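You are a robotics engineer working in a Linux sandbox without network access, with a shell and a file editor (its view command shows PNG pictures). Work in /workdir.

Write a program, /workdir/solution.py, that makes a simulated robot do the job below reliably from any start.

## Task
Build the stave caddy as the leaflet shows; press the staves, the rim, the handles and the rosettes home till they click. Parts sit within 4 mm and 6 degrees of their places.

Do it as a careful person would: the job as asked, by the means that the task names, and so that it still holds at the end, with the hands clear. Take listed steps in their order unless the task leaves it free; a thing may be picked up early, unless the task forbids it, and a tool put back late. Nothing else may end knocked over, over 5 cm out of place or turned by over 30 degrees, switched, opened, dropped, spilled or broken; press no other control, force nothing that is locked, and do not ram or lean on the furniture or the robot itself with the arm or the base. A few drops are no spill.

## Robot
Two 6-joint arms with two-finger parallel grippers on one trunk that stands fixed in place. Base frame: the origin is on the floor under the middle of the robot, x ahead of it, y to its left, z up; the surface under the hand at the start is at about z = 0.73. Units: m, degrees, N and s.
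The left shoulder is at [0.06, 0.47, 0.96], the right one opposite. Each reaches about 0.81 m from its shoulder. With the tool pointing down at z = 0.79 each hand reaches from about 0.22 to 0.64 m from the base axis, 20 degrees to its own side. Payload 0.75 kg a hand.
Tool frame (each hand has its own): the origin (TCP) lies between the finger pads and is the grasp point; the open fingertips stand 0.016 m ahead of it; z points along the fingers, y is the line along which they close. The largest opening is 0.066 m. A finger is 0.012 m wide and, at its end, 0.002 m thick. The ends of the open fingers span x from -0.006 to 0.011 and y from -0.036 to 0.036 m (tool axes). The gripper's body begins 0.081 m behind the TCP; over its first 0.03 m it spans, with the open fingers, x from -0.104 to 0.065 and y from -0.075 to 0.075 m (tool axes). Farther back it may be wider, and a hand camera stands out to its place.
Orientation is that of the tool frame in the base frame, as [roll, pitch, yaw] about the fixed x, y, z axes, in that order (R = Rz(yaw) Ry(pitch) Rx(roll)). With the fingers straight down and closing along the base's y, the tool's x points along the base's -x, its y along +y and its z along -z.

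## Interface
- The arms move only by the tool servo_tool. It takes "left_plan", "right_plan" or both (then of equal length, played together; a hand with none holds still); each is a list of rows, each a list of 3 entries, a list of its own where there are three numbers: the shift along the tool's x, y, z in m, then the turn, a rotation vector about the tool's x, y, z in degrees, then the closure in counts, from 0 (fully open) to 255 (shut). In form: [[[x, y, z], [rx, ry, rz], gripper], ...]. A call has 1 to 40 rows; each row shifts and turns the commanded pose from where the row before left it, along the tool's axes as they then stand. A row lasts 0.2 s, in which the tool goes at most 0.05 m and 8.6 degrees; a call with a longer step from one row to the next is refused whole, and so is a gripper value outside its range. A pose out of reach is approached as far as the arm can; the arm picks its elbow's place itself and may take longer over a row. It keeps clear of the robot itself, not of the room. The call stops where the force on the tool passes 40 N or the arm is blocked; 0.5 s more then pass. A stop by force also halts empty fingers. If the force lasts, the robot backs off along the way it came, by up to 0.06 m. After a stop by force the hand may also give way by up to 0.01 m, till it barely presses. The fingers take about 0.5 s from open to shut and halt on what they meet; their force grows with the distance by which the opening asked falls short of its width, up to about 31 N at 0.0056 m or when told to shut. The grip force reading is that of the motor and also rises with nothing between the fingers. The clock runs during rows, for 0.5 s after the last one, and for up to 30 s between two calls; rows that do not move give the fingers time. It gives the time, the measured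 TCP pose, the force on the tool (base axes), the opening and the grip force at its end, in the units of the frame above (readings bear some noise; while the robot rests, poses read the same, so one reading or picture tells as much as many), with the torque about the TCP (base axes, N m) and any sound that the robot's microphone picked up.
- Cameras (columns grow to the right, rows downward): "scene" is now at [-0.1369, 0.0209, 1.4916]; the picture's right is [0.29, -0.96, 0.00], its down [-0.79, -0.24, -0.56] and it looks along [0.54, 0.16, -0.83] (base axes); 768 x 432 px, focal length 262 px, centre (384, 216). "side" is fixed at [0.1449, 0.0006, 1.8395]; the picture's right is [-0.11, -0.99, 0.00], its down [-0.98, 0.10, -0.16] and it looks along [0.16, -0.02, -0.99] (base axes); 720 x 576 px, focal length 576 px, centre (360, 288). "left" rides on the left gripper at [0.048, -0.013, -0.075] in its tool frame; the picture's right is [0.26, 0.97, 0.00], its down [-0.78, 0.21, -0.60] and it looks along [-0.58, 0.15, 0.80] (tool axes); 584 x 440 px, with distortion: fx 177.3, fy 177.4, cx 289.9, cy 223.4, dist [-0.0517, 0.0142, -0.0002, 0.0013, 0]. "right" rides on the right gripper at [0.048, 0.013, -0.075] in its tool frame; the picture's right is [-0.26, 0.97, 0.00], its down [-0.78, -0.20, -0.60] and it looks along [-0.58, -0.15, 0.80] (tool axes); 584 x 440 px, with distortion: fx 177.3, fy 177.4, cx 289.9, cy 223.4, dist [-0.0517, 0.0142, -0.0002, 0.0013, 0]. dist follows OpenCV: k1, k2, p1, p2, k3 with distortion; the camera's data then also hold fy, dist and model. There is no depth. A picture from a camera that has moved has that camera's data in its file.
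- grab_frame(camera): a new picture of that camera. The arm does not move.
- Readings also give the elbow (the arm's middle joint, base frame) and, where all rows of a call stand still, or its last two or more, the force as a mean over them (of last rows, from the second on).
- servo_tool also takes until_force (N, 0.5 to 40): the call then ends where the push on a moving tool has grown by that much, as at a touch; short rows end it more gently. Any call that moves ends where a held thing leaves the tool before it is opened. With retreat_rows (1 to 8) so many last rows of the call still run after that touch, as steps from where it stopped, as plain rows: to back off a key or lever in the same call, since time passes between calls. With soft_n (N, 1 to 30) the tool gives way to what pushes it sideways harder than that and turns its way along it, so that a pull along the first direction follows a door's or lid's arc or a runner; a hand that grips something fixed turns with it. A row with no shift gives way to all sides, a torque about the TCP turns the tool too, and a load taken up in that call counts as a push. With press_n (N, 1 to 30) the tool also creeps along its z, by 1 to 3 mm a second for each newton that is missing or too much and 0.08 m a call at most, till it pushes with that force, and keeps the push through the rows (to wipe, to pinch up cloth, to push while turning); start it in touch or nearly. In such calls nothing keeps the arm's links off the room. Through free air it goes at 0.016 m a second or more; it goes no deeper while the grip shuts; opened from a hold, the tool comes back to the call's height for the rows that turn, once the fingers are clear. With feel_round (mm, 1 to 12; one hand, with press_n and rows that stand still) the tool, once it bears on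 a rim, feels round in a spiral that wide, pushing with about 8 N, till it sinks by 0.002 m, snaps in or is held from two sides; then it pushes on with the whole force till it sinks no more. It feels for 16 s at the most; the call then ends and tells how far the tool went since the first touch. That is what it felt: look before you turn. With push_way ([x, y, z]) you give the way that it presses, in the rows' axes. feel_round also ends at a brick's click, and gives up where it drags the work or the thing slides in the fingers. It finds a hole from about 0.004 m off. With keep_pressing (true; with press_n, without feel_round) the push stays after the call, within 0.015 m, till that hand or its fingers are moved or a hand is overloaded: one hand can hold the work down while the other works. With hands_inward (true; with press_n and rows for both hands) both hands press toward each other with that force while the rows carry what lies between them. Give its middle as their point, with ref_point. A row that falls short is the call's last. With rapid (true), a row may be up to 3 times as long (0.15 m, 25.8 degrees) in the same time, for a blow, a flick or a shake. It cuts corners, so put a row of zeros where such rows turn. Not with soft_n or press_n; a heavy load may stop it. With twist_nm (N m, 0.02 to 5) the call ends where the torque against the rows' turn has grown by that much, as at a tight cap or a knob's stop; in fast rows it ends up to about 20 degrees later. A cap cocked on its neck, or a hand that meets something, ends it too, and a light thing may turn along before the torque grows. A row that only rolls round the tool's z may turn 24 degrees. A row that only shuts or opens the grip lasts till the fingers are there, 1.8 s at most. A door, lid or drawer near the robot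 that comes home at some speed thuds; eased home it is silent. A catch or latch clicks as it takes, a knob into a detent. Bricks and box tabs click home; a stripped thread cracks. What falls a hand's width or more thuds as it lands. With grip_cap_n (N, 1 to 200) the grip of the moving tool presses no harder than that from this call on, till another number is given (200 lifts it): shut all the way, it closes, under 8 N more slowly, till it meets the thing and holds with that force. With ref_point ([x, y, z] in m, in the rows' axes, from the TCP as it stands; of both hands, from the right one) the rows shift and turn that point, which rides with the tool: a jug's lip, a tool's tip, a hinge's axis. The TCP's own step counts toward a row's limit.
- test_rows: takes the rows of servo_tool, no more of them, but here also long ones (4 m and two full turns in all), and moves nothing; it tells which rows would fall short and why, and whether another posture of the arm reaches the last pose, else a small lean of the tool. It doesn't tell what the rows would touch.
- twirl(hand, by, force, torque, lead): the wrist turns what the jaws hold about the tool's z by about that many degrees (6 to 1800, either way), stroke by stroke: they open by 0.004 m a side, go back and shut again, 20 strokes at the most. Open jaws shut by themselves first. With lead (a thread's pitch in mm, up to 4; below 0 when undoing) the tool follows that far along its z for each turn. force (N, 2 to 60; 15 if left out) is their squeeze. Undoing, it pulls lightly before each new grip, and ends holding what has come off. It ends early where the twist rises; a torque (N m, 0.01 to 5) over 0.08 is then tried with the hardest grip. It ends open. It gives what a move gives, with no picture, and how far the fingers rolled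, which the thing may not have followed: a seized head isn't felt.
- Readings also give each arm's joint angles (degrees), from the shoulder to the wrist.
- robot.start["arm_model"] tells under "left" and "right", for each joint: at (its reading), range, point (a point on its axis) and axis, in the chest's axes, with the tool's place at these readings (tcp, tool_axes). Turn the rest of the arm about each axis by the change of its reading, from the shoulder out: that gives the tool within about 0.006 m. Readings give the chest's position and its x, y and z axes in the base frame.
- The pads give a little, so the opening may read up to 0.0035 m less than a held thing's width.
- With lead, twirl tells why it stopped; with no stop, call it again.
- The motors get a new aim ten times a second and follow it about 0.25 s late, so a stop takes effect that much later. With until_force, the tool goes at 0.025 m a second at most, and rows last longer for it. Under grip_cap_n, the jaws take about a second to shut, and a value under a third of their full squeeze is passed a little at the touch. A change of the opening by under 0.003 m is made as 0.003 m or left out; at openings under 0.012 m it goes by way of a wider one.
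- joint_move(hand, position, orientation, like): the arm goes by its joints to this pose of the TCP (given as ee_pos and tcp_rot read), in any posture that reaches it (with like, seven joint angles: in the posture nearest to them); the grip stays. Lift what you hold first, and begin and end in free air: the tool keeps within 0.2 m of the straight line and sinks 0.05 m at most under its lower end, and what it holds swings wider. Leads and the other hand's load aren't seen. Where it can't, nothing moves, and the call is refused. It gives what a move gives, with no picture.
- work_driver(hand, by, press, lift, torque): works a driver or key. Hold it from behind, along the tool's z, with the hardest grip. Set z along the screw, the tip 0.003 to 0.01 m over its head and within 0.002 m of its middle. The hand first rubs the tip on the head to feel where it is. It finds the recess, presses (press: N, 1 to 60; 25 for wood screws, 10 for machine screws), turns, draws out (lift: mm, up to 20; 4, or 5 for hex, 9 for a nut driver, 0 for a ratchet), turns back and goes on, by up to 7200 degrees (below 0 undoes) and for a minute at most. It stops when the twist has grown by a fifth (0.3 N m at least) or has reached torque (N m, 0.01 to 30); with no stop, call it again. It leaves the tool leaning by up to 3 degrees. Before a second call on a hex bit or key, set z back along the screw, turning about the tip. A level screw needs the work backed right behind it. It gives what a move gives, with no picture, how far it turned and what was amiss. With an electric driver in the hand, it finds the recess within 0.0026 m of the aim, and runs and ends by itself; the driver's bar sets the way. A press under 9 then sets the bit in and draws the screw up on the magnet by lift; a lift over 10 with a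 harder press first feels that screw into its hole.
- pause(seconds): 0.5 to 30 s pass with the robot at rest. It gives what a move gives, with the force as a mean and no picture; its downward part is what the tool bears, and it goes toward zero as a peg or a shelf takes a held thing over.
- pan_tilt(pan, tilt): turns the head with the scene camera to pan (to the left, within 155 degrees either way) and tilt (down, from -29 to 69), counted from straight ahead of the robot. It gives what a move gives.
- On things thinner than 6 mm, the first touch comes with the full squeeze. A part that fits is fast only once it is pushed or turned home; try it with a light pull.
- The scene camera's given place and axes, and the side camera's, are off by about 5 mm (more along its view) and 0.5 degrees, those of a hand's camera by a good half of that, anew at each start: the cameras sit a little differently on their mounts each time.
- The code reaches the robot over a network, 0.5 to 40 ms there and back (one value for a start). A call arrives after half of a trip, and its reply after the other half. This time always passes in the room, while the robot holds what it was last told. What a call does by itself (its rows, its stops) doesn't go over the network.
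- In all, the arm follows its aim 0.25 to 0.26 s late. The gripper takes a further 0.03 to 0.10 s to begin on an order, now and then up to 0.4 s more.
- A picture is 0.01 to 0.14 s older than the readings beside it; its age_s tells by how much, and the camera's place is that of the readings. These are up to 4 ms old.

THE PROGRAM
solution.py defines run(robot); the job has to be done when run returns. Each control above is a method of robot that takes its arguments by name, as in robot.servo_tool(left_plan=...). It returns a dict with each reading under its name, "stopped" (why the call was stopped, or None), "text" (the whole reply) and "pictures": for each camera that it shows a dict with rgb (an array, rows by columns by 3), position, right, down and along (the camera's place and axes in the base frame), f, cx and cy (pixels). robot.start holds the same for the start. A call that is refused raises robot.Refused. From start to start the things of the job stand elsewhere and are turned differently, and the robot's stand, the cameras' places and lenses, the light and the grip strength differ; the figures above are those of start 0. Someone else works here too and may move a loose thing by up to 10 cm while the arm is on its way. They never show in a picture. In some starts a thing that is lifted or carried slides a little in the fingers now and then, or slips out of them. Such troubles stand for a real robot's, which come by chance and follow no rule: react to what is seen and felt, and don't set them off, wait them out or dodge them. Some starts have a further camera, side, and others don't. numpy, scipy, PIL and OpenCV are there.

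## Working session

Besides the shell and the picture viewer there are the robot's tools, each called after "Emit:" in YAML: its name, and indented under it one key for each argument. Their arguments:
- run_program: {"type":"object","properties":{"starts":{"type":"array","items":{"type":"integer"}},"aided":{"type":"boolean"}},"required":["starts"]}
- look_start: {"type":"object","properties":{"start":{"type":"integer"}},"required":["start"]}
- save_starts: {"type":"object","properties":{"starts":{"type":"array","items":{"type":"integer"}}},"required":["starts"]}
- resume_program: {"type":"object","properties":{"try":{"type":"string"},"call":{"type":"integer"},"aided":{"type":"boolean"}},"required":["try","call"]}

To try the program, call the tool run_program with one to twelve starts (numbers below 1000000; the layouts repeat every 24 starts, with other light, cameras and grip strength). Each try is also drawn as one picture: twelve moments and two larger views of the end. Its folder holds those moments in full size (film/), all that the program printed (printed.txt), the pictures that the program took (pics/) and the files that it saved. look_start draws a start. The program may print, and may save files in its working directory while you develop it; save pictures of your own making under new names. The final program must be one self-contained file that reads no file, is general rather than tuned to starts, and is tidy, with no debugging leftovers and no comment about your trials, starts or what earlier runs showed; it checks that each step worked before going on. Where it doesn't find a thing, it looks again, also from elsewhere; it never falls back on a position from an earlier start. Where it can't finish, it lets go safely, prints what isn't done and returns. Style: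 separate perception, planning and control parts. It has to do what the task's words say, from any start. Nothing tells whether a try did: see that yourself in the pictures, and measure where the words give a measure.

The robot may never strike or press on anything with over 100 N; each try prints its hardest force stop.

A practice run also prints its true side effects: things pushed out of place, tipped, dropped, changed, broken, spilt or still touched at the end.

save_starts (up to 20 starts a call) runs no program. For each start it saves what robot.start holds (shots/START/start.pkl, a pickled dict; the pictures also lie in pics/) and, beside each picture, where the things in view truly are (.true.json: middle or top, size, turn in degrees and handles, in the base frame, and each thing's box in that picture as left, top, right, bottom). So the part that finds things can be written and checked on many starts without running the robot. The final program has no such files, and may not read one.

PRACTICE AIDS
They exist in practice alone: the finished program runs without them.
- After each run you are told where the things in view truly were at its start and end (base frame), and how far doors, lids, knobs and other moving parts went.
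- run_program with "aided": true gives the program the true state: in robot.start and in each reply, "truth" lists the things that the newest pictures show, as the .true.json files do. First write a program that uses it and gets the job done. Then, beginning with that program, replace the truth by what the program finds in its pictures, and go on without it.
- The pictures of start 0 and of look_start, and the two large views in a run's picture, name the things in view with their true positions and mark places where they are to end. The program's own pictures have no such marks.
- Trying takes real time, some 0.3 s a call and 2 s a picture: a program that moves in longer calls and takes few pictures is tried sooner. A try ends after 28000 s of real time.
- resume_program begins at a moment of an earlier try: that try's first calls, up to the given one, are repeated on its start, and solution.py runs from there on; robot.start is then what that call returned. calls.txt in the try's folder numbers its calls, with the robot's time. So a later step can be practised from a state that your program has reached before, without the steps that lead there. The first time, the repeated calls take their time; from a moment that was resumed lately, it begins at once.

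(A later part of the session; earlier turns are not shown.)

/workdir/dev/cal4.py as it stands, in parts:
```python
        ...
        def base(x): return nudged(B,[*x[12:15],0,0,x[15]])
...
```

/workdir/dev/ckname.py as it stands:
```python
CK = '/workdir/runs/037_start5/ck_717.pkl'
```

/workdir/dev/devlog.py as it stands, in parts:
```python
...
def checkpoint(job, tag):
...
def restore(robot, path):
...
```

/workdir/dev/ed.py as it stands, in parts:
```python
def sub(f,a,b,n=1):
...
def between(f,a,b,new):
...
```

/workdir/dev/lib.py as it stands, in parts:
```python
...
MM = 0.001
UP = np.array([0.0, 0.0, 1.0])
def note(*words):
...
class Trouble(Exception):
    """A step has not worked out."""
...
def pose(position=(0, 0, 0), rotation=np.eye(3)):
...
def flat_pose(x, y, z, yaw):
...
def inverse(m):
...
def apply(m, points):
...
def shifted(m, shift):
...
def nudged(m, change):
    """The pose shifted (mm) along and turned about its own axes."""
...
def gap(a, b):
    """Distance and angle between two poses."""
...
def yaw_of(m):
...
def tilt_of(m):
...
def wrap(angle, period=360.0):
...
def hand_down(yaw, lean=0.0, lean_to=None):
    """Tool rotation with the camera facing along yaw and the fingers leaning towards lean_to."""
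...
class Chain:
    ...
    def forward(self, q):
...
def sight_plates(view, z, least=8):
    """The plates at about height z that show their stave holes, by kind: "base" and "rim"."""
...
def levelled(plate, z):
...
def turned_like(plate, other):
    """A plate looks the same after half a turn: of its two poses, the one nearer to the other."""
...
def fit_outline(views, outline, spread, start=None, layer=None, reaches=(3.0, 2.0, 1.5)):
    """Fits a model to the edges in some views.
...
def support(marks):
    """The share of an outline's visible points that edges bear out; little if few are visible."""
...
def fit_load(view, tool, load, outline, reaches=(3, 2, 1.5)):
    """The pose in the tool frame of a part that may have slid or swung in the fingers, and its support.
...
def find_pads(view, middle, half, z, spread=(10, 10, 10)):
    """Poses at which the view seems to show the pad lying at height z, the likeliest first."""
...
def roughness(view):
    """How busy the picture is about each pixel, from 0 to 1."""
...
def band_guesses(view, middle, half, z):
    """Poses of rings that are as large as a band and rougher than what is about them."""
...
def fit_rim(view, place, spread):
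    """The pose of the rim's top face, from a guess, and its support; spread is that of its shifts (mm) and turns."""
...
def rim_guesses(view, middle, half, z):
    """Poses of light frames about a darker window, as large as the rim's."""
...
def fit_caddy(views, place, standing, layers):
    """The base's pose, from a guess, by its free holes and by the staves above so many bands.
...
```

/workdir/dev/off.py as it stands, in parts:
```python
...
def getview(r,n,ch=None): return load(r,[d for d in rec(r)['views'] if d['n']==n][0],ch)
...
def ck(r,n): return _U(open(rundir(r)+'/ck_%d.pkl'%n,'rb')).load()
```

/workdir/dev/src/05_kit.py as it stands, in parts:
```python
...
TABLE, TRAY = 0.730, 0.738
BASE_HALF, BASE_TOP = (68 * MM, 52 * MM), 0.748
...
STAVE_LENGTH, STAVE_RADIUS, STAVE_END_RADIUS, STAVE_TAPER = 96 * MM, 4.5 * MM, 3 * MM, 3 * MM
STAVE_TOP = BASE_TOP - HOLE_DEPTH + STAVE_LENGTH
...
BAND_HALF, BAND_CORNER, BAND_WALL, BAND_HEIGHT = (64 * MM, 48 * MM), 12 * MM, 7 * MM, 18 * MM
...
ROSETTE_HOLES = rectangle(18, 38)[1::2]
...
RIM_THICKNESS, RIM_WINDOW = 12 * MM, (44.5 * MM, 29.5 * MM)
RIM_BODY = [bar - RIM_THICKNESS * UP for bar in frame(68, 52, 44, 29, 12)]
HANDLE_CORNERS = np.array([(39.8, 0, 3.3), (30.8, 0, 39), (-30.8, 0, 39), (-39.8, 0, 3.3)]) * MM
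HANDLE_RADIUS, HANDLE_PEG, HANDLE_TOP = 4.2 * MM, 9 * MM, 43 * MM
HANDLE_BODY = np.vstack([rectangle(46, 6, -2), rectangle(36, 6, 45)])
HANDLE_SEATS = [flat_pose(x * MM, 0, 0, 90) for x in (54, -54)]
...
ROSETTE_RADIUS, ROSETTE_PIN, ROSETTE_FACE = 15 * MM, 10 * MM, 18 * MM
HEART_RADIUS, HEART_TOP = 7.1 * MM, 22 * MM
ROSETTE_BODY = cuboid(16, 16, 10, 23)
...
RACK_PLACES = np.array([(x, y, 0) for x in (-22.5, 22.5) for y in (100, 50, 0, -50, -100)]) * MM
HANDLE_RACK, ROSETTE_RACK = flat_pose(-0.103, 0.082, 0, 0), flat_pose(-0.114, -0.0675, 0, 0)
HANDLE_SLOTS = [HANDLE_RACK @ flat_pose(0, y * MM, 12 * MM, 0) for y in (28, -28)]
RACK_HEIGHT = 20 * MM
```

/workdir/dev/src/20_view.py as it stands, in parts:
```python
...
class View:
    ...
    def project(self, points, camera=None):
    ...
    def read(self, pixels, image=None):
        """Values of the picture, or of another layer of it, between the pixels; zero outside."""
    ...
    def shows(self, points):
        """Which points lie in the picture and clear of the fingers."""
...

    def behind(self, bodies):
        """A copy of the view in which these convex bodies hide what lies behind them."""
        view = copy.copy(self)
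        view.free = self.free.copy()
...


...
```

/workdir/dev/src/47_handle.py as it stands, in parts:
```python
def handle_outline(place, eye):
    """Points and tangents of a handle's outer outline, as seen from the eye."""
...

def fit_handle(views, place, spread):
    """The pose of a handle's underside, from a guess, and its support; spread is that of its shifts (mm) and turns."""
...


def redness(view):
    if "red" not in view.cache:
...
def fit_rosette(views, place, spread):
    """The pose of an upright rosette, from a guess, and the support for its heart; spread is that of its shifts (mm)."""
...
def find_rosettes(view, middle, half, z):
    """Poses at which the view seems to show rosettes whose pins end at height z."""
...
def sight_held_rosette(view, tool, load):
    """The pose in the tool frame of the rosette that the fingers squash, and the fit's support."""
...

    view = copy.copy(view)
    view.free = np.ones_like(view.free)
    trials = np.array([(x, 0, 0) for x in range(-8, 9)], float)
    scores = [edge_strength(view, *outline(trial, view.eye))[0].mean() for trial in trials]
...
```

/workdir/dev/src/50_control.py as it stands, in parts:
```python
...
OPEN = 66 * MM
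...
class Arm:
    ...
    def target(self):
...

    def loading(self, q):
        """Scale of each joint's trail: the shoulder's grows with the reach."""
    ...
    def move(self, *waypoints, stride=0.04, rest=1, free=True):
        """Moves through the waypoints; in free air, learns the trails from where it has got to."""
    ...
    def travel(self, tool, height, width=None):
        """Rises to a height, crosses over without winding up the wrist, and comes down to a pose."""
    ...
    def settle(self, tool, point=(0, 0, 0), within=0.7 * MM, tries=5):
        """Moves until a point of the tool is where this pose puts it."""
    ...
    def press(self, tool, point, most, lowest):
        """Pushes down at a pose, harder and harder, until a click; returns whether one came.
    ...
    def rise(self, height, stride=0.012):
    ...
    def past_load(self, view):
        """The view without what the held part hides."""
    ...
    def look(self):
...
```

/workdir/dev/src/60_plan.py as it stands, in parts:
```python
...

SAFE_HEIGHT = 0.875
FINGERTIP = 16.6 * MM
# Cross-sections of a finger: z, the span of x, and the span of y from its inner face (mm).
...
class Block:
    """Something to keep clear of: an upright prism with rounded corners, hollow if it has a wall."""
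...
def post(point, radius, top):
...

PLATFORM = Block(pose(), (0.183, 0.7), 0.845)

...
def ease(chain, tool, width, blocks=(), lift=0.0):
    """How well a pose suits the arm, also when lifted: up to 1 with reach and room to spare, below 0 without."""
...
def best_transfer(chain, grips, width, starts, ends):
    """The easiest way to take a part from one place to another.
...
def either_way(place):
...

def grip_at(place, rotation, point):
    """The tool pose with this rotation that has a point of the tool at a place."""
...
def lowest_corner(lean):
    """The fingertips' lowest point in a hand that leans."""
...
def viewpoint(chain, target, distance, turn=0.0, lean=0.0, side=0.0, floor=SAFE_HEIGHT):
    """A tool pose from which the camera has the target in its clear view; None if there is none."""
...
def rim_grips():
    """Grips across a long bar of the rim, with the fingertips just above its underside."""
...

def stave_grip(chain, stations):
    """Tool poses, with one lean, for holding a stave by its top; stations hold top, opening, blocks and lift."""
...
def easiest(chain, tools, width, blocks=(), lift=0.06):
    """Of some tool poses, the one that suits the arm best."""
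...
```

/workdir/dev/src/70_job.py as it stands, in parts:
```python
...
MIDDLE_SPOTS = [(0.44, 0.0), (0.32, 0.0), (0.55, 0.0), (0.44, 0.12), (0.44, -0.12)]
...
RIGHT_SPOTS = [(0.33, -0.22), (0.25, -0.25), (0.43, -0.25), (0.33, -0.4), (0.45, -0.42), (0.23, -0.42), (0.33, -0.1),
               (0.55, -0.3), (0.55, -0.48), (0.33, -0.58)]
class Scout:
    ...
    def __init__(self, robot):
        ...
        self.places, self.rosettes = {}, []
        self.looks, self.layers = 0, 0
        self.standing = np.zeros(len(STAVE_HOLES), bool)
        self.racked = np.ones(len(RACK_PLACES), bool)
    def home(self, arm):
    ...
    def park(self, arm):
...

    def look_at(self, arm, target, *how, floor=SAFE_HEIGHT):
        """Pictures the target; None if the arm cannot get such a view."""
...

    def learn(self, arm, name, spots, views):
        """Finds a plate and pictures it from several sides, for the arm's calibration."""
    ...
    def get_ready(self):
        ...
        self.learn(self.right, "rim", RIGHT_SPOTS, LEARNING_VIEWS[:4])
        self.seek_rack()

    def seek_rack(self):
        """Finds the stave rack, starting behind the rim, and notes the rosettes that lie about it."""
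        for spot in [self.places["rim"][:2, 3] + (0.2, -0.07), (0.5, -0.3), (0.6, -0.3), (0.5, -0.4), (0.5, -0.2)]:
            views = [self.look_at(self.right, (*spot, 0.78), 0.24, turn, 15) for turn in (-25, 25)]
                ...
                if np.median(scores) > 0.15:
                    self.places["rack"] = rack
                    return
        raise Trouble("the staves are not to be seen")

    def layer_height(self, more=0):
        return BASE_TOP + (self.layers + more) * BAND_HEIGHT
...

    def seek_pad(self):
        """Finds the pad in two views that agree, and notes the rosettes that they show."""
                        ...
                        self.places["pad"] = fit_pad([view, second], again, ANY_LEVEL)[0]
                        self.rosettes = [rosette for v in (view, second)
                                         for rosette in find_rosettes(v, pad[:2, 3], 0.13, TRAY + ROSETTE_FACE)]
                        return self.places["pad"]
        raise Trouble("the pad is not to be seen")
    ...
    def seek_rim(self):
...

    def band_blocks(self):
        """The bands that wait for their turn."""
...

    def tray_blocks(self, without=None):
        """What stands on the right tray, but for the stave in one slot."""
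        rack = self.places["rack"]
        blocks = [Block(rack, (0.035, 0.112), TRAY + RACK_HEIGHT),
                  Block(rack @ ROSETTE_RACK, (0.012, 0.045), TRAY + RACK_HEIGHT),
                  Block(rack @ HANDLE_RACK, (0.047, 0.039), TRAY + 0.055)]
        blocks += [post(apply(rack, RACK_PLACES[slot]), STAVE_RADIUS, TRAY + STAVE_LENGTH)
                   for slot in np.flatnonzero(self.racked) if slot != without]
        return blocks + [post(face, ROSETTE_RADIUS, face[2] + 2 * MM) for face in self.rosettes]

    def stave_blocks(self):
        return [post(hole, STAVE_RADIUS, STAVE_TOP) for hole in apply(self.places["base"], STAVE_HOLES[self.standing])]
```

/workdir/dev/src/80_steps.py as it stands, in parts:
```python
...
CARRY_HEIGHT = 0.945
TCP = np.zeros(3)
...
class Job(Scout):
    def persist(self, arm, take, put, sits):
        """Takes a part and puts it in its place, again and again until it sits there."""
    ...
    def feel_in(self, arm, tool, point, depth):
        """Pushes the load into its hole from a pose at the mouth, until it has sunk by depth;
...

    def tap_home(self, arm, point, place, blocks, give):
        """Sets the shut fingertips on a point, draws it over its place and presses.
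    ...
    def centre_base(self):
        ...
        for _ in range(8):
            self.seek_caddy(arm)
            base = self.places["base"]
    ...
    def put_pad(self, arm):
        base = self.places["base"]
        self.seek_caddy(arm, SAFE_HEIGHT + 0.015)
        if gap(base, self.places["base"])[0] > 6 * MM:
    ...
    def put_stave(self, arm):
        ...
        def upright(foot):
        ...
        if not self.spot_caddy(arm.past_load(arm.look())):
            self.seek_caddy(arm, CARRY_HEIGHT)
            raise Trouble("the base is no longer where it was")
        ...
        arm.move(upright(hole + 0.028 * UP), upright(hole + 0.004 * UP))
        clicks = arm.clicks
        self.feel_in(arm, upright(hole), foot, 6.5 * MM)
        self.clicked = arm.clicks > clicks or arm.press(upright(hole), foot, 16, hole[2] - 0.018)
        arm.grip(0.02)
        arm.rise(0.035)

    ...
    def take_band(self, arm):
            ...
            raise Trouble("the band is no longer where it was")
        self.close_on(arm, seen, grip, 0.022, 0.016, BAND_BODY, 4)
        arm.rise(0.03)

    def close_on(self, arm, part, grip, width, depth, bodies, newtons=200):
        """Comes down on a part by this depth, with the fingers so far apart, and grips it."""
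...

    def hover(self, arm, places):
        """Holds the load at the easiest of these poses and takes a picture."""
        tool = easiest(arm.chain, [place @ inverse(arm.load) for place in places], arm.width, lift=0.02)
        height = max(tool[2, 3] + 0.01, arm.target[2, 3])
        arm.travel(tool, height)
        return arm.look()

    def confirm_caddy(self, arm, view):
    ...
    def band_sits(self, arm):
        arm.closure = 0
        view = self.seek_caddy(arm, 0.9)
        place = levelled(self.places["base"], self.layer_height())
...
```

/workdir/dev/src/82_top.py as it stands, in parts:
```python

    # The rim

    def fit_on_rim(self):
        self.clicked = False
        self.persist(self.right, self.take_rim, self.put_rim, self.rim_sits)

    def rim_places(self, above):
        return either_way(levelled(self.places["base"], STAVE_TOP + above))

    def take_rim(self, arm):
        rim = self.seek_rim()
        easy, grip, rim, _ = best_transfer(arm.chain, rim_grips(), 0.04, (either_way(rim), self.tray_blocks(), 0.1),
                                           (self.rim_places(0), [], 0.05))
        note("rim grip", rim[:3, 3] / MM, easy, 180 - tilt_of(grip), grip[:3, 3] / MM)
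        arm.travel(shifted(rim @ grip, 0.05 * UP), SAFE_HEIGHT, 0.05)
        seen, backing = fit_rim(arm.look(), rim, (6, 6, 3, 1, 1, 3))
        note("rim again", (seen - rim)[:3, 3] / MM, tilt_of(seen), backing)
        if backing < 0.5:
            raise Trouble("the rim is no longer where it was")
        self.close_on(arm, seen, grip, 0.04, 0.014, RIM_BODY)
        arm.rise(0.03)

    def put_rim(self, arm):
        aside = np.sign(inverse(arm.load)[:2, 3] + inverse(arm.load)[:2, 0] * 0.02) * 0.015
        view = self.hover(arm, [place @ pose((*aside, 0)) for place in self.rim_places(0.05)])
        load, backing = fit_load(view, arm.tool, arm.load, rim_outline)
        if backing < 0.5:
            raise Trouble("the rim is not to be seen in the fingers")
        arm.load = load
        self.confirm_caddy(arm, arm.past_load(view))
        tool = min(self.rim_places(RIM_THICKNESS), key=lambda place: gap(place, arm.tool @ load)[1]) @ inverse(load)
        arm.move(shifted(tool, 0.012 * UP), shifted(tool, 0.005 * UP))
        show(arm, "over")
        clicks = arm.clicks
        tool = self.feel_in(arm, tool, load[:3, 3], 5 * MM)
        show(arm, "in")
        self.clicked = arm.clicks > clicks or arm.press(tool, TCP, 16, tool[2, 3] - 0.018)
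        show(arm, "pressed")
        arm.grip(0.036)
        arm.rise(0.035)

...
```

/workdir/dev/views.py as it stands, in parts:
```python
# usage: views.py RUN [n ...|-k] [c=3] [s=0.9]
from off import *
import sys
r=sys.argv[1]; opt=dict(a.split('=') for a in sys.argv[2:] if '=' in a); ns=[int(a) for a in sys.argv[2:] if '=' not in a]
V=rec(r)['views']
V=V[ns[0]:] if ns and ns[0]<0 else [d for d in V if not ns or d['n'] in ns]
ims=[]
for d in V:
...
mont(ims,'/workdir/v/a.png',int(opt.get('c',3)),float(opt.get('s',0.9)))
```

```bash
cd /workdir/dev; python - <<'E'
from ed import *
# ---- scout
sub('70_job.py','''        self.looks, self.layers = 0, 0
''','''        self.looks, self.layers, self.rimmed, self.handles = 0, 0, False, []
        self.floor = SAFE_HEIGHT
''')
between('70_job.py','    def look_at','    def learn','''    def look_at(self, arm, target, *how):
        """Pictures the target; None if the arm cannot get such a view."""
        floor = self.crossing(arm)
        tool = viewpoint(arm.chain, np.asarray(target, float), *how, floor=floor)
        if tool is None:
            return None
        arm.travel(tool, floor)
        return arm.past_load(arm.look())

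    def crossing(self, arm):
        """The height at which a hand, with what it holds, clears all that is on the table."""
        return max(self.floor, self.floor - FINGERTIP - 5 * MM + arm.overhang())

    def sweep(self, arm, spots):
        """Overviews of these spots of the table, one after the other."""
        for (x, y), turn in zip(spots, itertools.cycle((0, -30, 25))):
            view = self.look_at(arm, (x, y, TRAY), 0.3, turn)
            if view is not None:
                yield view, (x, y)

    def near(self, arm, place, spots):
        """Views of a place: two close ones, then overviews about it and of other spots."""
        for _ in range(2):
            self.looks += 1
            turn = (0, 30, -30)[self.looks % 3]
            view = self.look_at(arm, place - (0, 0.12 * arm.chain.side * arm.holds, 0), 0.22, turn)
            if view is not None:
                yield view, place[:2]
        around = [place[:2] + shift for shift in ((0, 0), (0.08, 0), (0, 0.1), (0, -0.1))]
        yield from self.sweep(arm, around + spots)

''')
sub('70_job.py','''        self.seek_rack()

''','''        self.seek_rack()
        for _, view in self.table_views[-4:]:
            self.note_rosettes(view)

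''')
sub('70_job.py','''"""Finds the stave rack, starting behind the rim, and notes the rosettes that lie about it."""''','''"""Finds the stave rack, starting behind the rim."""''')
sub('70_job.py','''                    self.places["rack"] = rack
''','''                    self.places["rack"] = rack
                    self.note_rosettes(views[0])
''')
between('70_job.py','    def layer_height','    def seek_pad','''    def note_rosettes(self, view):
        """Notes the rosettes that a view shows on or about the right tray, and returns them."""
        seen = find_rosettes(view, apply(self.places["rack"], TRAY_MIDDLE), 0.26, TRAY)
        self.rosettes = seen + [old for old in self.rosettes if all(gap(old, new)[0] > 0.02 for new in seen)]
        return seen

    def layer_height(self, more=0):
        return BASE_TOP + (self.layers + more) * BAND_HEIGHT

    def rim_seat(self, above=0.0):
        return levelled(self.places["base"], STAVE_TOP + above)

    def caddy_guesses(self, view):
        """Poses at which the view may show the base, beginning with the known one."""
        known = self.places["base"]
        yield known
        if self.rimmed:
            yield from rim_guesses(view, known[:2, 3], 0.22, STAVE_TOP)
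        yield from find_pads(view, known[:2, 3], 0.2, BASE_TOP)
        if self.layers:
            yield from band_guesses(view, known[:2, 3], 0.25, self.layer_height(-1))
        sighting = sight_plates(view, BASE_TOP, least=7).get("base")
        if sighting:
            yield sighting.plate

    def spot_caddy(self, view):
        """Notes the base's pose if the view shows it; returns whether it does."""
        known, fits = self.places["base"], []
        for guess in self.caddy_guesses(view):
            guess = turned_like(levelled(guess, BASE_TOP), known)
            if self.rimmed:
                rim = levelled(guess, STAVE_TOP)
                hidden = view.behind([apply(rim @ seat, HANDLE_BODY) for seat in self.handles])
                fits.append((*fit_rim(hidden, rim, (5, 5, 1.5, 0.3, 0.3, 3)), None))
            else:
                fits.append(fit_caddy([view], guess, self.standing, self.layers))
            if fits[-1][1] > 0.7:
                break
        place, backing, each = max(fits, key=lambda fit: fit[1])
        note("caddy", (place - known)[:3, 3] / MM, wrap(yaw_of(place) - yaw_of(known)), [f[1] for f in fits], each)
        if backing > 0.5:
            self.places["base"], self.marks = levelled(place, BASE_TOP), each
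        return backing > 0.5

    def seek_caddy(self, arm):
        """Finds the base where it was, or else near by; returns the view that shows it."""
        middle = self.places["base"][:3, 3] + 0.06 * self.rimmed * UP
        for view, _ in self.near(arm, middle, MIDDLE_SPOTS):
            if self.spot_caddy(view):
                return view
        raise Trouble("the base is not to be seen")

''')
sub('70_job.py','''                        self.rosettes = [rosette for v in (view, second)
                                         for rosette in find_rosettes(v, pad[:2, 3], 0.13, TRAY + ROSETTE_FACE)]
''','''                        self.note_rosettes(view)
''')
sub('70_job.py','''    def band_blocks''','''    def seek_handle(self):
        """Finds a handle in its rack."""
        slots = [self.places["rack"] @ slot for slot in HANDLE_SLOTS]
        for view, _ in self.near(self.right, (self.places["rack"] @ HANDLE_RACK)[:3, 3], []):
            self.note_rosettes(view)
            for slot in slots:
                note("handle?", handle_shows(view, slot))
                if handle_shows(view, slot) > 0.5:
                    return slot
        raise Trouble("no handle is to be seen")

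    def seek_rosette(self):
        """Finds a loose rosette in two views that agree."""
        arm = self.right
        start = self.rosettes[0][:3, 3] if self.rosettes else apply(self.places["rack"], TRAY_MIDDLE)
        for view, _ in self.near(arm, start, RIGHT_SPOTS + MIDDLE_SPOTS):
            for rosette in self.note_rosettes(view):
                second = self.look_at(arm, rosette[:3, 3], 0.2, -30, 15)
                for again in find_rosettes(second, rosette[:2, 3], 0.04, TRAY) if second else []:
                    place, backing = fit_rosette([view, second], again, (4, 4, 6))
                    note("rosette", place[:3, 3] / MM, backing)
                    if backing > 0.45 and place[2, 3] < TRAY + 0.025:
                        self.rosettes = [other for other in self.rosettes if gap(other, place)[0] > 0.025]
                        return place
        raise Trouble("no rosette is to be seen")

    def band_blocks''')
between('70_job.py','    def tray_blocks','    def stave_blocks','''    def tray_blocks(self, without=None):
        """What stands on the right tray, but for the stave in one slot."""
        rack = self.places["rack"]
        blocks = [Block(rack, (0.035, 0.112), TRAY + RACK_HEIGHT), Block(rack @ ROSETTE_RACK, (0.012, 0.045), TRAY + 0.014),
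                  Block(rack @ HANDLE_RACK, (0.047, 0.039), TRAY + (0.013 if len(self.handles) == 2 else 0.055))]
        blocks += [post(apply(rack, RACK_PLACES[slot]), STAVE_RADIUS, TRAY + STAVE_LENGTH)
                   for slot in np.flatnonzero(self.racked) if slot != without]
        return blocks + [post(rosette[:3, 3], ROSETTE_RADIUS, rosette[2, 3] + HEART_TOP) for rosette in self.rosettes]

    def caddy_blocks(self):
        """The caddy with its rim, and its handles."""
        rim = self.rim_seat()
        return [Block(rim, (0.072, 0.056), STAVE_TOP - 0.008)] + [Block(rim @ seat, (0.04, 0.005), STAVE_TOP + HANDLE_TOP)
                                                                  for seat in self.handles]

''')
sub('05_kit.py','RACK_HEIGHT = 20 * MM','RACK_HEIGHT, TRAY_MIDDLE = 20 * MM, (-0.116, 0, 0)')
sub('50_control.py','''    def loading(self, q):''','''    def overhang(self):
        """How far below the TCP a held part may reach."""
        corners = apply(self.load, np.vstack(self.load_bodies)) if self.holds else np.zeros((1, 3))
        return np.linalg.norm(corners[:, ::2], axis=1).max()

    def loading(self, q):''')
sub('47_handle.py','''def redness''','''def handle_shows(view, place):
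    """The share of a handle's top that the view shows grey and wrapped."""
    top = apply(place, np.linspace(*HANDLE_CORNERS[1:3], 24))
    pixels = view.project(top[view.shows(top)])
    if len(pixels) < 8:
        return 0.0
    red, _, blue = view.read(pixels).T
    return np.mean((view.read(pixels, roughness(view)) > 0.4) & (blue > 0.68 * red))


def redness''')
sub('60_plan.py','''def stave_grip(''','''def handle_grips():
    """Grips of a handle's faces, with the fingertips just above its underside."""
    return [(grip_at(4 * MM * UP, hand_down(0, lean), lowest_corner(lean)), abs(lean) / 100) for lean in range(-24, 33, 8)]


def rosette_grips():
    """Grips across a rosette's petals."""
    return [(grip_at((ROSETTE_PIN + 3 * MM) * UP, hand_down(0, lean), lowest_corner(lean) * [0.5, 0, 1]), abs(lean) / 100)
            for lean in range(-24, 33, 8)]


def stave_grip(''')
sub('60_plan.py','''def grip_at(''','''def any_way(place):
    return [place @ flat_pose(0, 0, 0, yaw) for yaw in range(0, 360, 10)]


def grip_at(''')
# ---- steps
sub('80_steps.py','self.seek_caddy(arm, SAFE_HEIGHT + 0.015)','self.seek_caddy(arm)')
sub('80_steps.py','self.seek_caddy(arm, CARRY_HEIGHT)','self.seek_caddy(arm)',5)
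sub('80_steps.py','self.seek_caddy(arm, 0.9)','self.seek_caddy(arm)')
sub('80_steps.py','''    def tap_home(''','''    def push_home(self, arm, tool, point, depth, opening):
        """Feels the load into its holes, from a pose at their mouths, presses it home and lets go."""
        clicks = arm.clicks
        tool = self.feel_in(arm, tool, point, depth)
        self.clicked = arm.clicks > clicks or arm.press(tool, point, 16, apply(tool, point)[2] - 0.018)
        arm.grip(opening)

    def tap_home(''')
sub('80_steps.py','''        clicks = arm.clicks
        self.feel_in(arm, upright(hole), foot, 6.5 * MM)
        self.clicked = arm.clicks > clicks or arm.press(upright(hole), foot, 16, hole[2] - 0.018)
        arm.grip(0.02)
''','''        self.push_home(arm, upright(hole), foot, 6.5 * MM, 0.02)
''')
sub('80_steps.py','''    def hover(self, arm, places):
        """Holds the load at the easiest of these poses and takes a picture."""
        tool = easiest(arm.chain, [place @ inverse(arm.load) for place in places], arm.width, lift=0.02)
        height = max(tool[2, 3] + 0.01, arm.target[2, 3])
        arm.travel(tool, height)
        return arm.look()
''','''    def hover(self, arm, places, blocks=()):
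        """Holds the load at the easiest of these poses and takes a picture."""
        tool = easiest(arm.chain, [place @ inverse(arm.load) for place in places], arm.width, blocks, 0.02)
        arm.travel(tool, max(tool[2, 3], self.crossing(arm)))
        return arm.look()
''')
open('src/82_top.py','w').write('''
    # The rim

    def fit_on_rim(self):
        self.clicked = False
        self.persist(self.right, self.take_rim, self.put_rim, self.rim_sits)
        self.rimmed = True

    def take_rim(self, arm):
        rim = self.seek_rim()
        easy, grip, rim, _ = best_transfer(arm.chain, rim_grips(), 0.04, (either_way(rim), self.tray_blocks(), 0.1),
                                           (either_way(self.rim_seat()), [], 0.05))
        note("rim grip", rim[:3, 3] / MM, easy, 180 - tilt_of(grip), grip[:3, 3] / MM)
        arm.travel(shifted(rim @ grip, 0.05 * UP), self.floor, 0.05)
        seen, backing = fit_rim(arm.look(), rim, (6, 6, 3, 1, 1, 3))
        note("rim again", (seen - rim)[:3, 3] / MM, tilt_of(seen), backing)
        if backing < 0.5:
            raise Trouble("the rim is no longer where it was")
        self.close_on(arm, seen, grip, 0.04, 0.014, RIM_BODY)
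        self.lift_clear(arm)

    def put_rim(self, arm):
        hand = inverse(arm.load)
        aside = pose((-0.04 * np.sign(hand[0, 0]), -0.085 * np.sign(hand[1, 3]), 0))
        seat = easiest(arm.chain, [seat @ hand for seat in either_way(self.rim_seat())], arm.width) @ arm.load
        view = self.hover(arm, [shifted(seat, 0.04 * UP) @ aside])
        load, backing = fit_load(view, arm.tool, arm.load, rim_outline)
        if backing < 0.5:
            raise Trouble("the rim is not to be seen in the fingers")
        arm.load = load
        self.confirm_caddy(arm, arm.past_load(view))
        tool = turned_like(self.rim_seat(RIM_THICKNESS), seat) @ inverse(load)
        arm.move(shifted(tool, 0.025 * UP), shifted(tool, 0.005 * UP))
        self.push_home(arm, tool, load[:3, 3], 5 * MM, 0.036)
        arm.rise(0.035)

    def rim_sits(self, arm):
        """Whether the rim is on the staves; if it has not clicked yet, both fingertips press it home."""
        for _ in range(3):
            arm.closure = 0
            view = self.look_at(arm, self.rim_seat()[:3, 3], 0.16)
            guesses = [self.rim_seat(), self.rim_seat(6 * MM)] + rim_guesses(view, self.rim_seat()[:2, 3], 0.2, STAVE_TOP)
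            rim, backing = max((fit_rim(view, guess, (4, 4, 4, 2, 2, 2)) for guess in guesses), key=lambda fit: fit[1])
            note("rim on", (rim - self.rim_seat())[:3, 3] / MM, tilt_of(rim), backing, self.clicked)
            if backing < 0.6 or rim[2, 3] > STAVE_TOP + 9 * MM or tilt_of(rim) > 5:
                return False
            self.places["base"] = turned_like(levelled(rim, BASE_TOP), self.places["base"])
            if self.clicked:
                return True
            plans = [(grip_at(rim[:3, 3], rim[:3, :3] @ hand_down(yaw, lean), lowest_corner(lean)), lean)
                     for yaw in (0, 180) for lean in range(-24, 41, 8)]
            tool, lean = max(plans, key=lambda plan: ease(arm.chain, plan[0], OPEN, lift=0.03) - abs(plan[1]) / 100)
            arm.travel(shifted(tool, 8 * MM * UP), self.floor, OPEN)
            arm.settle(shifted(tool, 6 * MM * UP), lowest_corner(lean), within=MM)
            arm.move(shifted(tool, -2 * MM * UP), stride=0.003, free=False)
            self.clicked = arm.press(tool, lowest_corner(lean), 31, STAVE_TOP - 6 * MM)
            arm.rise(0.03)
        return self.clicked

    # The handles

    def fit_on_handles(self):
        for self.seat in sorted(HANDLE_SEATS, key=lambda seat: -(self.rim_seat() @ seat)[0, 3]):
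            self.clicked = False
            self.persist(self.right, self.take_handle, self.put_handle, self.handle_sits)
            self.handles.append(self.seat)
            checkpoint(self, "handle")

    def take_handle(self, arm):
        handle = self.seek_handle()
        easy, grip, handle, _ = best_transfer(arm.chain, handle_grips(), 0.03, (either_way(handle), [], 0.06),
                                              (either_way(self.rim_seat() @ self.seat), [], 0.06))
        note("handle grip", easy, 180 - tilt_of(grip))
        arm.travel(shifted(handle @ grip, 0.055 * UP), self.floor, 0.03)
        self.close_on(arm, handle, grip, 0.03, 0.045, [HANDLE_BODY])
        arm.rise(0.025)

    def put_handle(self, arm):
        self.floor = TOP_HEIGHT
        view = self.hover(arm, either_way(self.rim_seat(0.06) @ self.seat))
        self.confirm_caddy(arm, arm.past_load(view))
        hovering = arm.tool @ arm.load
        arm.move(turned_like(self.rim_seat(0.06) @ self.seat, hovering) @ inverse(arm.load))
        arm.move(turned_like(self.rim_seat(0.02) @ self.seat, hovering) @ inverse(arm.load))
        close = arm.look()
        self.confirm_caddy(arm, arm.past_load(close))
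        arm.load = sight_held_handle([view, close], arm.tool, arm.load)
        tool = turned_like(self.rim_seat(HANDLE_PEG) @ self.seat, hovering) @ inverse(arm.load)
        self.push_home(arm, tool, arm.load[:3, 3], 5 * MM, 0.026)
        arm.rise(0.055)

    def handle_sits(self, arm):
        """Whether a handle stands in its holes; one that has not clicked yet is pressed home."""
        for _ in range(3):
            arm.closure = 0
            view = self.seek_caddy(arm)
            seat = self.rim_seat() @ self.seat
            shares = [handle_shows(view, shifted(seat, above * UP)) for above in (0, 5 * MM)]
            note("handle on", shares, self.clicked)
            if self.clicked or max(shares) < 0.4:
                break
            top = apply(seat, (HANDLE_TOP + 4 * MM) * UP)
            self.clicked, _ = self.tap_home(arm, top, top, self.caddy_blocks(), 9 * MM)
        return self.clicked

    # The rosettes

    def fit_on_rosettes(self):
        for self.hole in ROSETTE_HOLES:
            self.clicked = False
            self.persist(self.right, self.take_rosette, self.put_rosette, self.rosette_sits)
            checkpoint(self, "rosette")

    def rosette_place(self, above):
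        """The pose of a rosette whose pin ends so far above the mouth of its hole."""
        return self.rim_seat(above) @ pose(self.hole)

    def take_rosette(self, arm):
        rosette = self.seek_rosette()
        easy, grip, rosette, _ = best_transfer(arm.chain, rosette_grips(), 0.042,
                                               (any_way(rosette), self.tray_blocks() + self.caddy_blocks(), 0.06),
                                               (any_way(self.rosette_place(-ROSETTE_PIN)), self.caddy_blocks(), 0.06))
        note("rosette grip", easy, 180 - tilt_of(grip))
        arm.travel(shifted(rosette @ grip, 0.035 * UP), self.floor, 0.05)
        seen = find_rosettes(arm.look(), rosette[:2, 3], 0.035, rosette[2, 3])
        note("rosette again", [(s - rosette)[:3, 3] / MM for s in seen])
        if not seen or gap(seen[0], rosette)[0] > 0.012:
            raise Trouble("the rosette is no longer where it was")
        self.close_on(arm, pose(seen[0][:3, 3], rosette[:3, :3]), grip, 0.042, 0.014, [ROSETTE_BODY])
        arm.rise(0.03)

    def put_rosette(self, arm):
        tools = [place @ inverse(arm.load) for place in any_way(self.rosette_place(-ROSETTE_PIN))]
        rotation = easiest(arm.chain, tools, 0.04, self.caddy_blocks())[:3, :3]

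        def held_at(above):
            return grip_at(self.rosette_place(above)[:3, 3], rotation, arm.load[:3, 3])

        arm.travel(held_at(0.05), self.crossing(arm))
        self.confirm_caddy(arm, arm.past_load(arm.look()))
        arm.move(held_at(0.05), held_at(0.012))
        view = arm.look()
        self.confirm_caddy(arm, arm.past_load(view))
        arm.load, _ = sight_held_rosette(view, arm.tool, arm.load)
        self.push_home(arm, held_at(0), arm.load[:3, 3], 4.5 * MM, 0.04)
        arm.rise(0.03)

    def rosette_sits(self, arm):
        """Whether a rosette is in its hole; one that has not clicked yet is pressed home."""
        for _ in range(3):
            arm.closure = 0
            view = self.seek_caddy(arm)
            seat = self.rosette_place(-ROSETTE_PIN)
            seen = find_rosettes(view, seat[:2, 3], 0.03, seat[2, 3])
            note("rosette on", [(s - seat)[:3, 3] / MM for s in seen], self.clicked)
            if self.clicked or not seen:
                break
            top = apply(seat, (HEART_TOP + 3 * MM) * UP)
            self.clicked, _ = self.tap_home(arm, top, top, self.caddy_blocks(), 9 * MM)
        return self.clicked
''')
sub('47_handle.py','''def handle_shows''','''def sight_held_handle(views, tool, load):
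    """The pose in the tool frame of the handle in the fingers; the last view was taken at this tool pose."""
    views = [view.riding_with(views[-1]) for view in views]
    change, marks = fit_outline(views, lambda c, eye: handle_outline(tool @ nudged(load, c), eye), (3, 0.5, 1.5, 0.5, 0.7, 0.5),
                                reaches=(5, 3, 2, 1.5))
    note("held handle", change, support(marks))
    return nudged(load, change * [1, 0, 1, 0, 1, 0])


def handle_shows''')
between('47_handle.py','def fit_handle','def sight_held_handle','')
sub('47_handle.py','''    view = copy.copy(view)
    view.free = np.ones_like(view.free)
''','''    view = view.riding_with(view)
''')
sub('20_view.py','''    def behind(''','''    def riding_with(self, other):
        """A copy of the view for looking at what is held: nothing is hidden, and its camera is where the other's is."""
        view = copy.copy(self)
        view.free, view.camera = np.ones_like(self.free), other.camera
        return view

    def behind(''')
sub('60_plan.py','SAFE_HEIGHT = 0.875\n','SAFE_HEIGHT, TOP_HEIGHT = 0.875, 0.91\n')
sub('80_steps.py','''    def hover(''','''    def lift_clear(self, arm):
        """Lifts the load off the tray and, where the robot's platform stands out over it, draws it forward."""
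        arm.rise(0.03)
        nearest = apply(arm.tool @ arm.load, np.vstack(arm.load_bodies))[:, 0].min()
        if nearest < PLATFORM_EDGE + 0.015:
            arm.move(shifted(arm.target, (PLATFORM_EDGE + 0.02 - nearest, 0, 0)), stride=0.015)

    def hover(''')
sub('80_steps.py','''BAND_BODY, 4)
        arm.rise(0.03)''','''BAND_BODY, 4)
        self.lift_clear(arm)''')
sub('60_plan.py','PLATFORM = Block(pose(), (0.183, 0.7), 0.845)','PLATFORM_EDGE = 0.183\nPLATFORM = Block(pose(), (PLATFORM_EDGE, 0.7), 0.845)')
E
cat > e16.py <<'E'
TRIES = 2
@guarded
def run(robot):
    job = restore(robot, CK); job.rosettes = []; job.rimmed = True
    job.fit_on_handles(); job.fit_on_rosettes(); job.look_at(job.right, job.places["base"][:3, 3] + 0.08 * UP, 0.2, 0, 30); job.park(job.right)
E
./res.sh 036_start5 687 e16.py; python - <<'E'
from off import *
j=ck('037_start5',717); base=levelled(j.places['base'],STAVE_TOP); rack=j.places['rack']
for r,n in (('037',689),('037',691),('037',693),('037',695),('037',698),('038',760)):
    v=getview(r,n); print(n,[round(handle_shows(v,rack@s),2) for s in HANDLE_SLOTS])
for n in (758,774):
    v=getview('038',n); print(n,[round(handle_shows(v,base@s),2) for s in HANDLE_SEATS])
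E
```

```text
689 [np.float64(0.96), np.float64(1.0)]
691 [np.float64(0.92), np.float64(0.95)]
693 [np.float64(0.96), np.float64(1.0)]
695 [np.float64(1.0), np.float64(0.92)]
698 [np.float64(0.96), np.float64(1.0)]
760 [np.float64(0.0), np.float64(0.96)]
758 [np.float64(0.17), np.float64(0.95)]
774 [np.float64(0.12), np.float64(0.78)]
```

Emit:
resume_program:
  try: "036_start5"
  call: 687
  aided: true

```text
start 5: the program ran to its end; ended at 1348 s after 121 calls; force stops 0; side effects: none; picture: runs/039_start5/film.png
truly, at the start (base frame, m): drilled caddy base middle [0.561, -0.003, 0.739], turned -110.0 degrees; lining pad middle [0.371, -0.382, 0.745], turned -24.0 degrees; plaited band middle [0.579, 0.173, 0.747], turned 85.0 degrees; plaited band middle [0.395, 0.389, 0.747], turned -89.0 degrees; plaited band middle [0.546, 0.363, 0.747], turned -111.0 degrees; plaited band middle [0.376, 0.197, 0.747], turned -136.0 degrees; wooden stave middle [0.575, -0.175, 0.786], turned -90.0 degrees; wooden stave middle [0.575, -0.225, 0.786], turned -90.0 degrees; wooden stave middle [0.575, -0.275, 0.786], turned -90.0 degrees; wooden stave middle [0.575, -0.325, 0.786], turned -90.0 degrees; wooden stave middle [0.575, -0.375, 0.786], turned -90.0 degrees; wooden stave middle [0.62, -0.175, 0.786], turned -90.0 degrees; wooden stave middle [0.62, -0.225, 0.786], turned -90.0 degrees; wooden stave middle [0.62, -0.275, 0.786], turned -90.0 degrees; wooden stave middle [0.62, -0.325, 0.786], turned -90.0 degrees; wooden stave middle [0.62, -0.375, 0.786], turned -90.0 degrees
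truly, at the end (base frame, m): drilled caddy base middle [0.358, -0.025, 0.739], turned 169.0 degrees; lining pad middle [0.358, -0.024, 0.755], turned -11.0 degrees; plaited band middle [0.359, -0.026, 0.757], turned -11.0 degrees; plaited band middle [0.359, -0.024, 0.775], turned -11.0 degrees; plaited band middle [0.357, -0.026, 0.793], turned 168.0 degrees; plaited band middle [0.357, -0.026, 0.811], turned 168.0 degrees; wooden stave middle [0.415, -0.018, 0.784], turned -29.0 degrees; wooden stave middle [0.33, 0.019, 0.784], turned -45.0 degrees; wooden stave middle [0.408, -0.053, 0.784], turned -56.0 degrees; wooden stave middle [0.308, 0.003, 0.784], turned -50.0 degrees; wooden stave middle [0.302, -0.032, 0.784], turned -44.0 degrees; wooden stave middle [0.316, -0.055, 0.784], turned -22.0 degrees; drilled caddy rim middle [0.358, -0.025, 0.826], turned -11.0 degrees; pegged handle middle [0.411, -0.035, 0.849], turned -10.0 degrees; rosette pin middle [0.368, -0.066, 0.834], turned 155.0 degrees; pegged handle middle [0.305, -0.015, 0.849], turned -12.0 degrees
```

```bash
cd /workdir/dev; cut -c1-200 /workdir/runs/039_start5/log.txt; python views.py 039 -12 c=4 s=0.75
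```

```text
[689] handle? 1.0
[689] handle grip 0.895 8.0
[693] closed 0.006 [ 0.86 -0.15  0.62]
[696] caddy [-0.75 -1.05 84.35] -0.144 [0.96] None
[699] caddy [ 0.19 -0.12 84.77] 0.081 [0.9] None
[699] held handle [ 0.52 -0.75 -1.75 -0.8  -0.55 -0.84] 0.676
[706] press 1 [ 7.  -0.6 -0.6 -7.8  5.6] [ 7.  -0.6 -0.6 -7.8  5.6] 0
[707] try 0 0 [1.03 0.11 5.39] [-0.66  0.46 -3.38] [-0.69 -0.47 -7.63] [-0.3  0.4 -0.4]
[710]    >> heard: snap
[710] press 3 [ 7.  -0.7 -1.  -7.1  1.1] [14.  -0.7 -2.1 -8.8  9.8] 1
[715] caddy [-1.48 -3.32 83.91] -0.729 [0.88] None
[715] handle on [0.75 0.75] True
[715] checkpoint handle
[717] handle? 0.0
[717] handle? 0.958
[717] handle grip 0.984 0.0
[721] closed 0.006 [0.09 0.35 0.06]
[724] caddy [-0.24 -0.18 84.25] -0.141 [1.] None
[727] caddy [ 0.08 -0.02 84.46] 0.006 [0.85] None
[727] held handle [ 0.64 -0.26  0.85  0.28 -1.86  0.15] 0.582
[731] press 1 [ 7.  -0.5 -0.  -9.4  6.5] [ 7.  -0.5 -0.  -9.4  6.5] 0
[732] try 0 0 [-0.08 -0.02  4.27] [-0.29  0.52 -4.46] [ 0.26  0.9  -6.87] [-1.1 -1.   1.4]
[734]    >> heard: snap
[734] press 2 [ 7.  -1.4 -0.9 -9.  -0.7] [ 10.5  -1.4  -0.6 -10.4  15.6] 1
[739] caddy [-1.69 -0.79 84.34] 1.059 [0.85] None
[739] handle on [0.92 0.96] True
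[739] checkpoint handle
[743] rosette [ 539.01 -264.13  738.4 ] 0.979
[743] rosette grip 0.988 0.0
[745] rosette again [[-0.09  0.15  0.01]]
[748] closed 0.024 [-1.54  0.31  0.28]
[751] caddy [ 0.5  -0.18 83.79] 0.105 [0.88] None
[753] caddy [ 0.06 -0.15 84.56] -0.03 [0.88] None
[753] held rosette [-0.69 -0.51 16.47] [0.79 0.79]
[763]    >> heard: snap
[763] press 4 [ 7.   0.5  1.8 -0.2  0.5] [ 17.5  -1.3  -0.9 -10.1  11.4] 1
[764] try 0 0 [1.07 0.07 3.83] [-0.4   0.26 -1.67] [ -1.91  -2.16 -10.21] [-0.1 -1.2 -2.1]
[768] caddy [-0.57 -1.94 84.49] -1.017 [0.87] None
[768] rosette on [[-0.81 -0.3   0.  ]] True
[768] checkpoint rosette
[772] rosette [ 465.63 -417.92  738.38] 0.896
[772] rosette grip 0.894 8.0
[774] rosette again [[ 0.21 -0.28  0.01]]
[779] closed 0.024 [0.02 0.45 0.29]
[782] caddy [-0.24  0.09 84.48] -0.015 [0.85] None
[784] caddy [-0.12 -0.28 83.85] 0.012 [0.55 0.22 0.48 0.35] None
[784] held rosette [ 0.09 -0.71 22.91] [0.76 0.76]
[794] press 4 [ 7.  -0.6 -0.1 -1.8 -0.2] [17.5 -1.6 -0.5 -9.7 11.5] 0
[795] try 0 0 [0.27 0.83 4.25] [ 0.25  0.38 -1.64] [-1.64 -0.02 -9.25] [-0.7 -0.7 -2.5]
[800]    >> heard: snap
[800] press 5 [ 7.  -1.6  0.5 -9.6  3.5] [21.  -1.7  0.3 -9.8 11.2] 1
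[805] caddy [-1.09  0.26 83.87] 0.963 [0.77] None
[805] rosette on [[ 0.08 -0.68  0.01]] True
[805] checkpoint rosette
```

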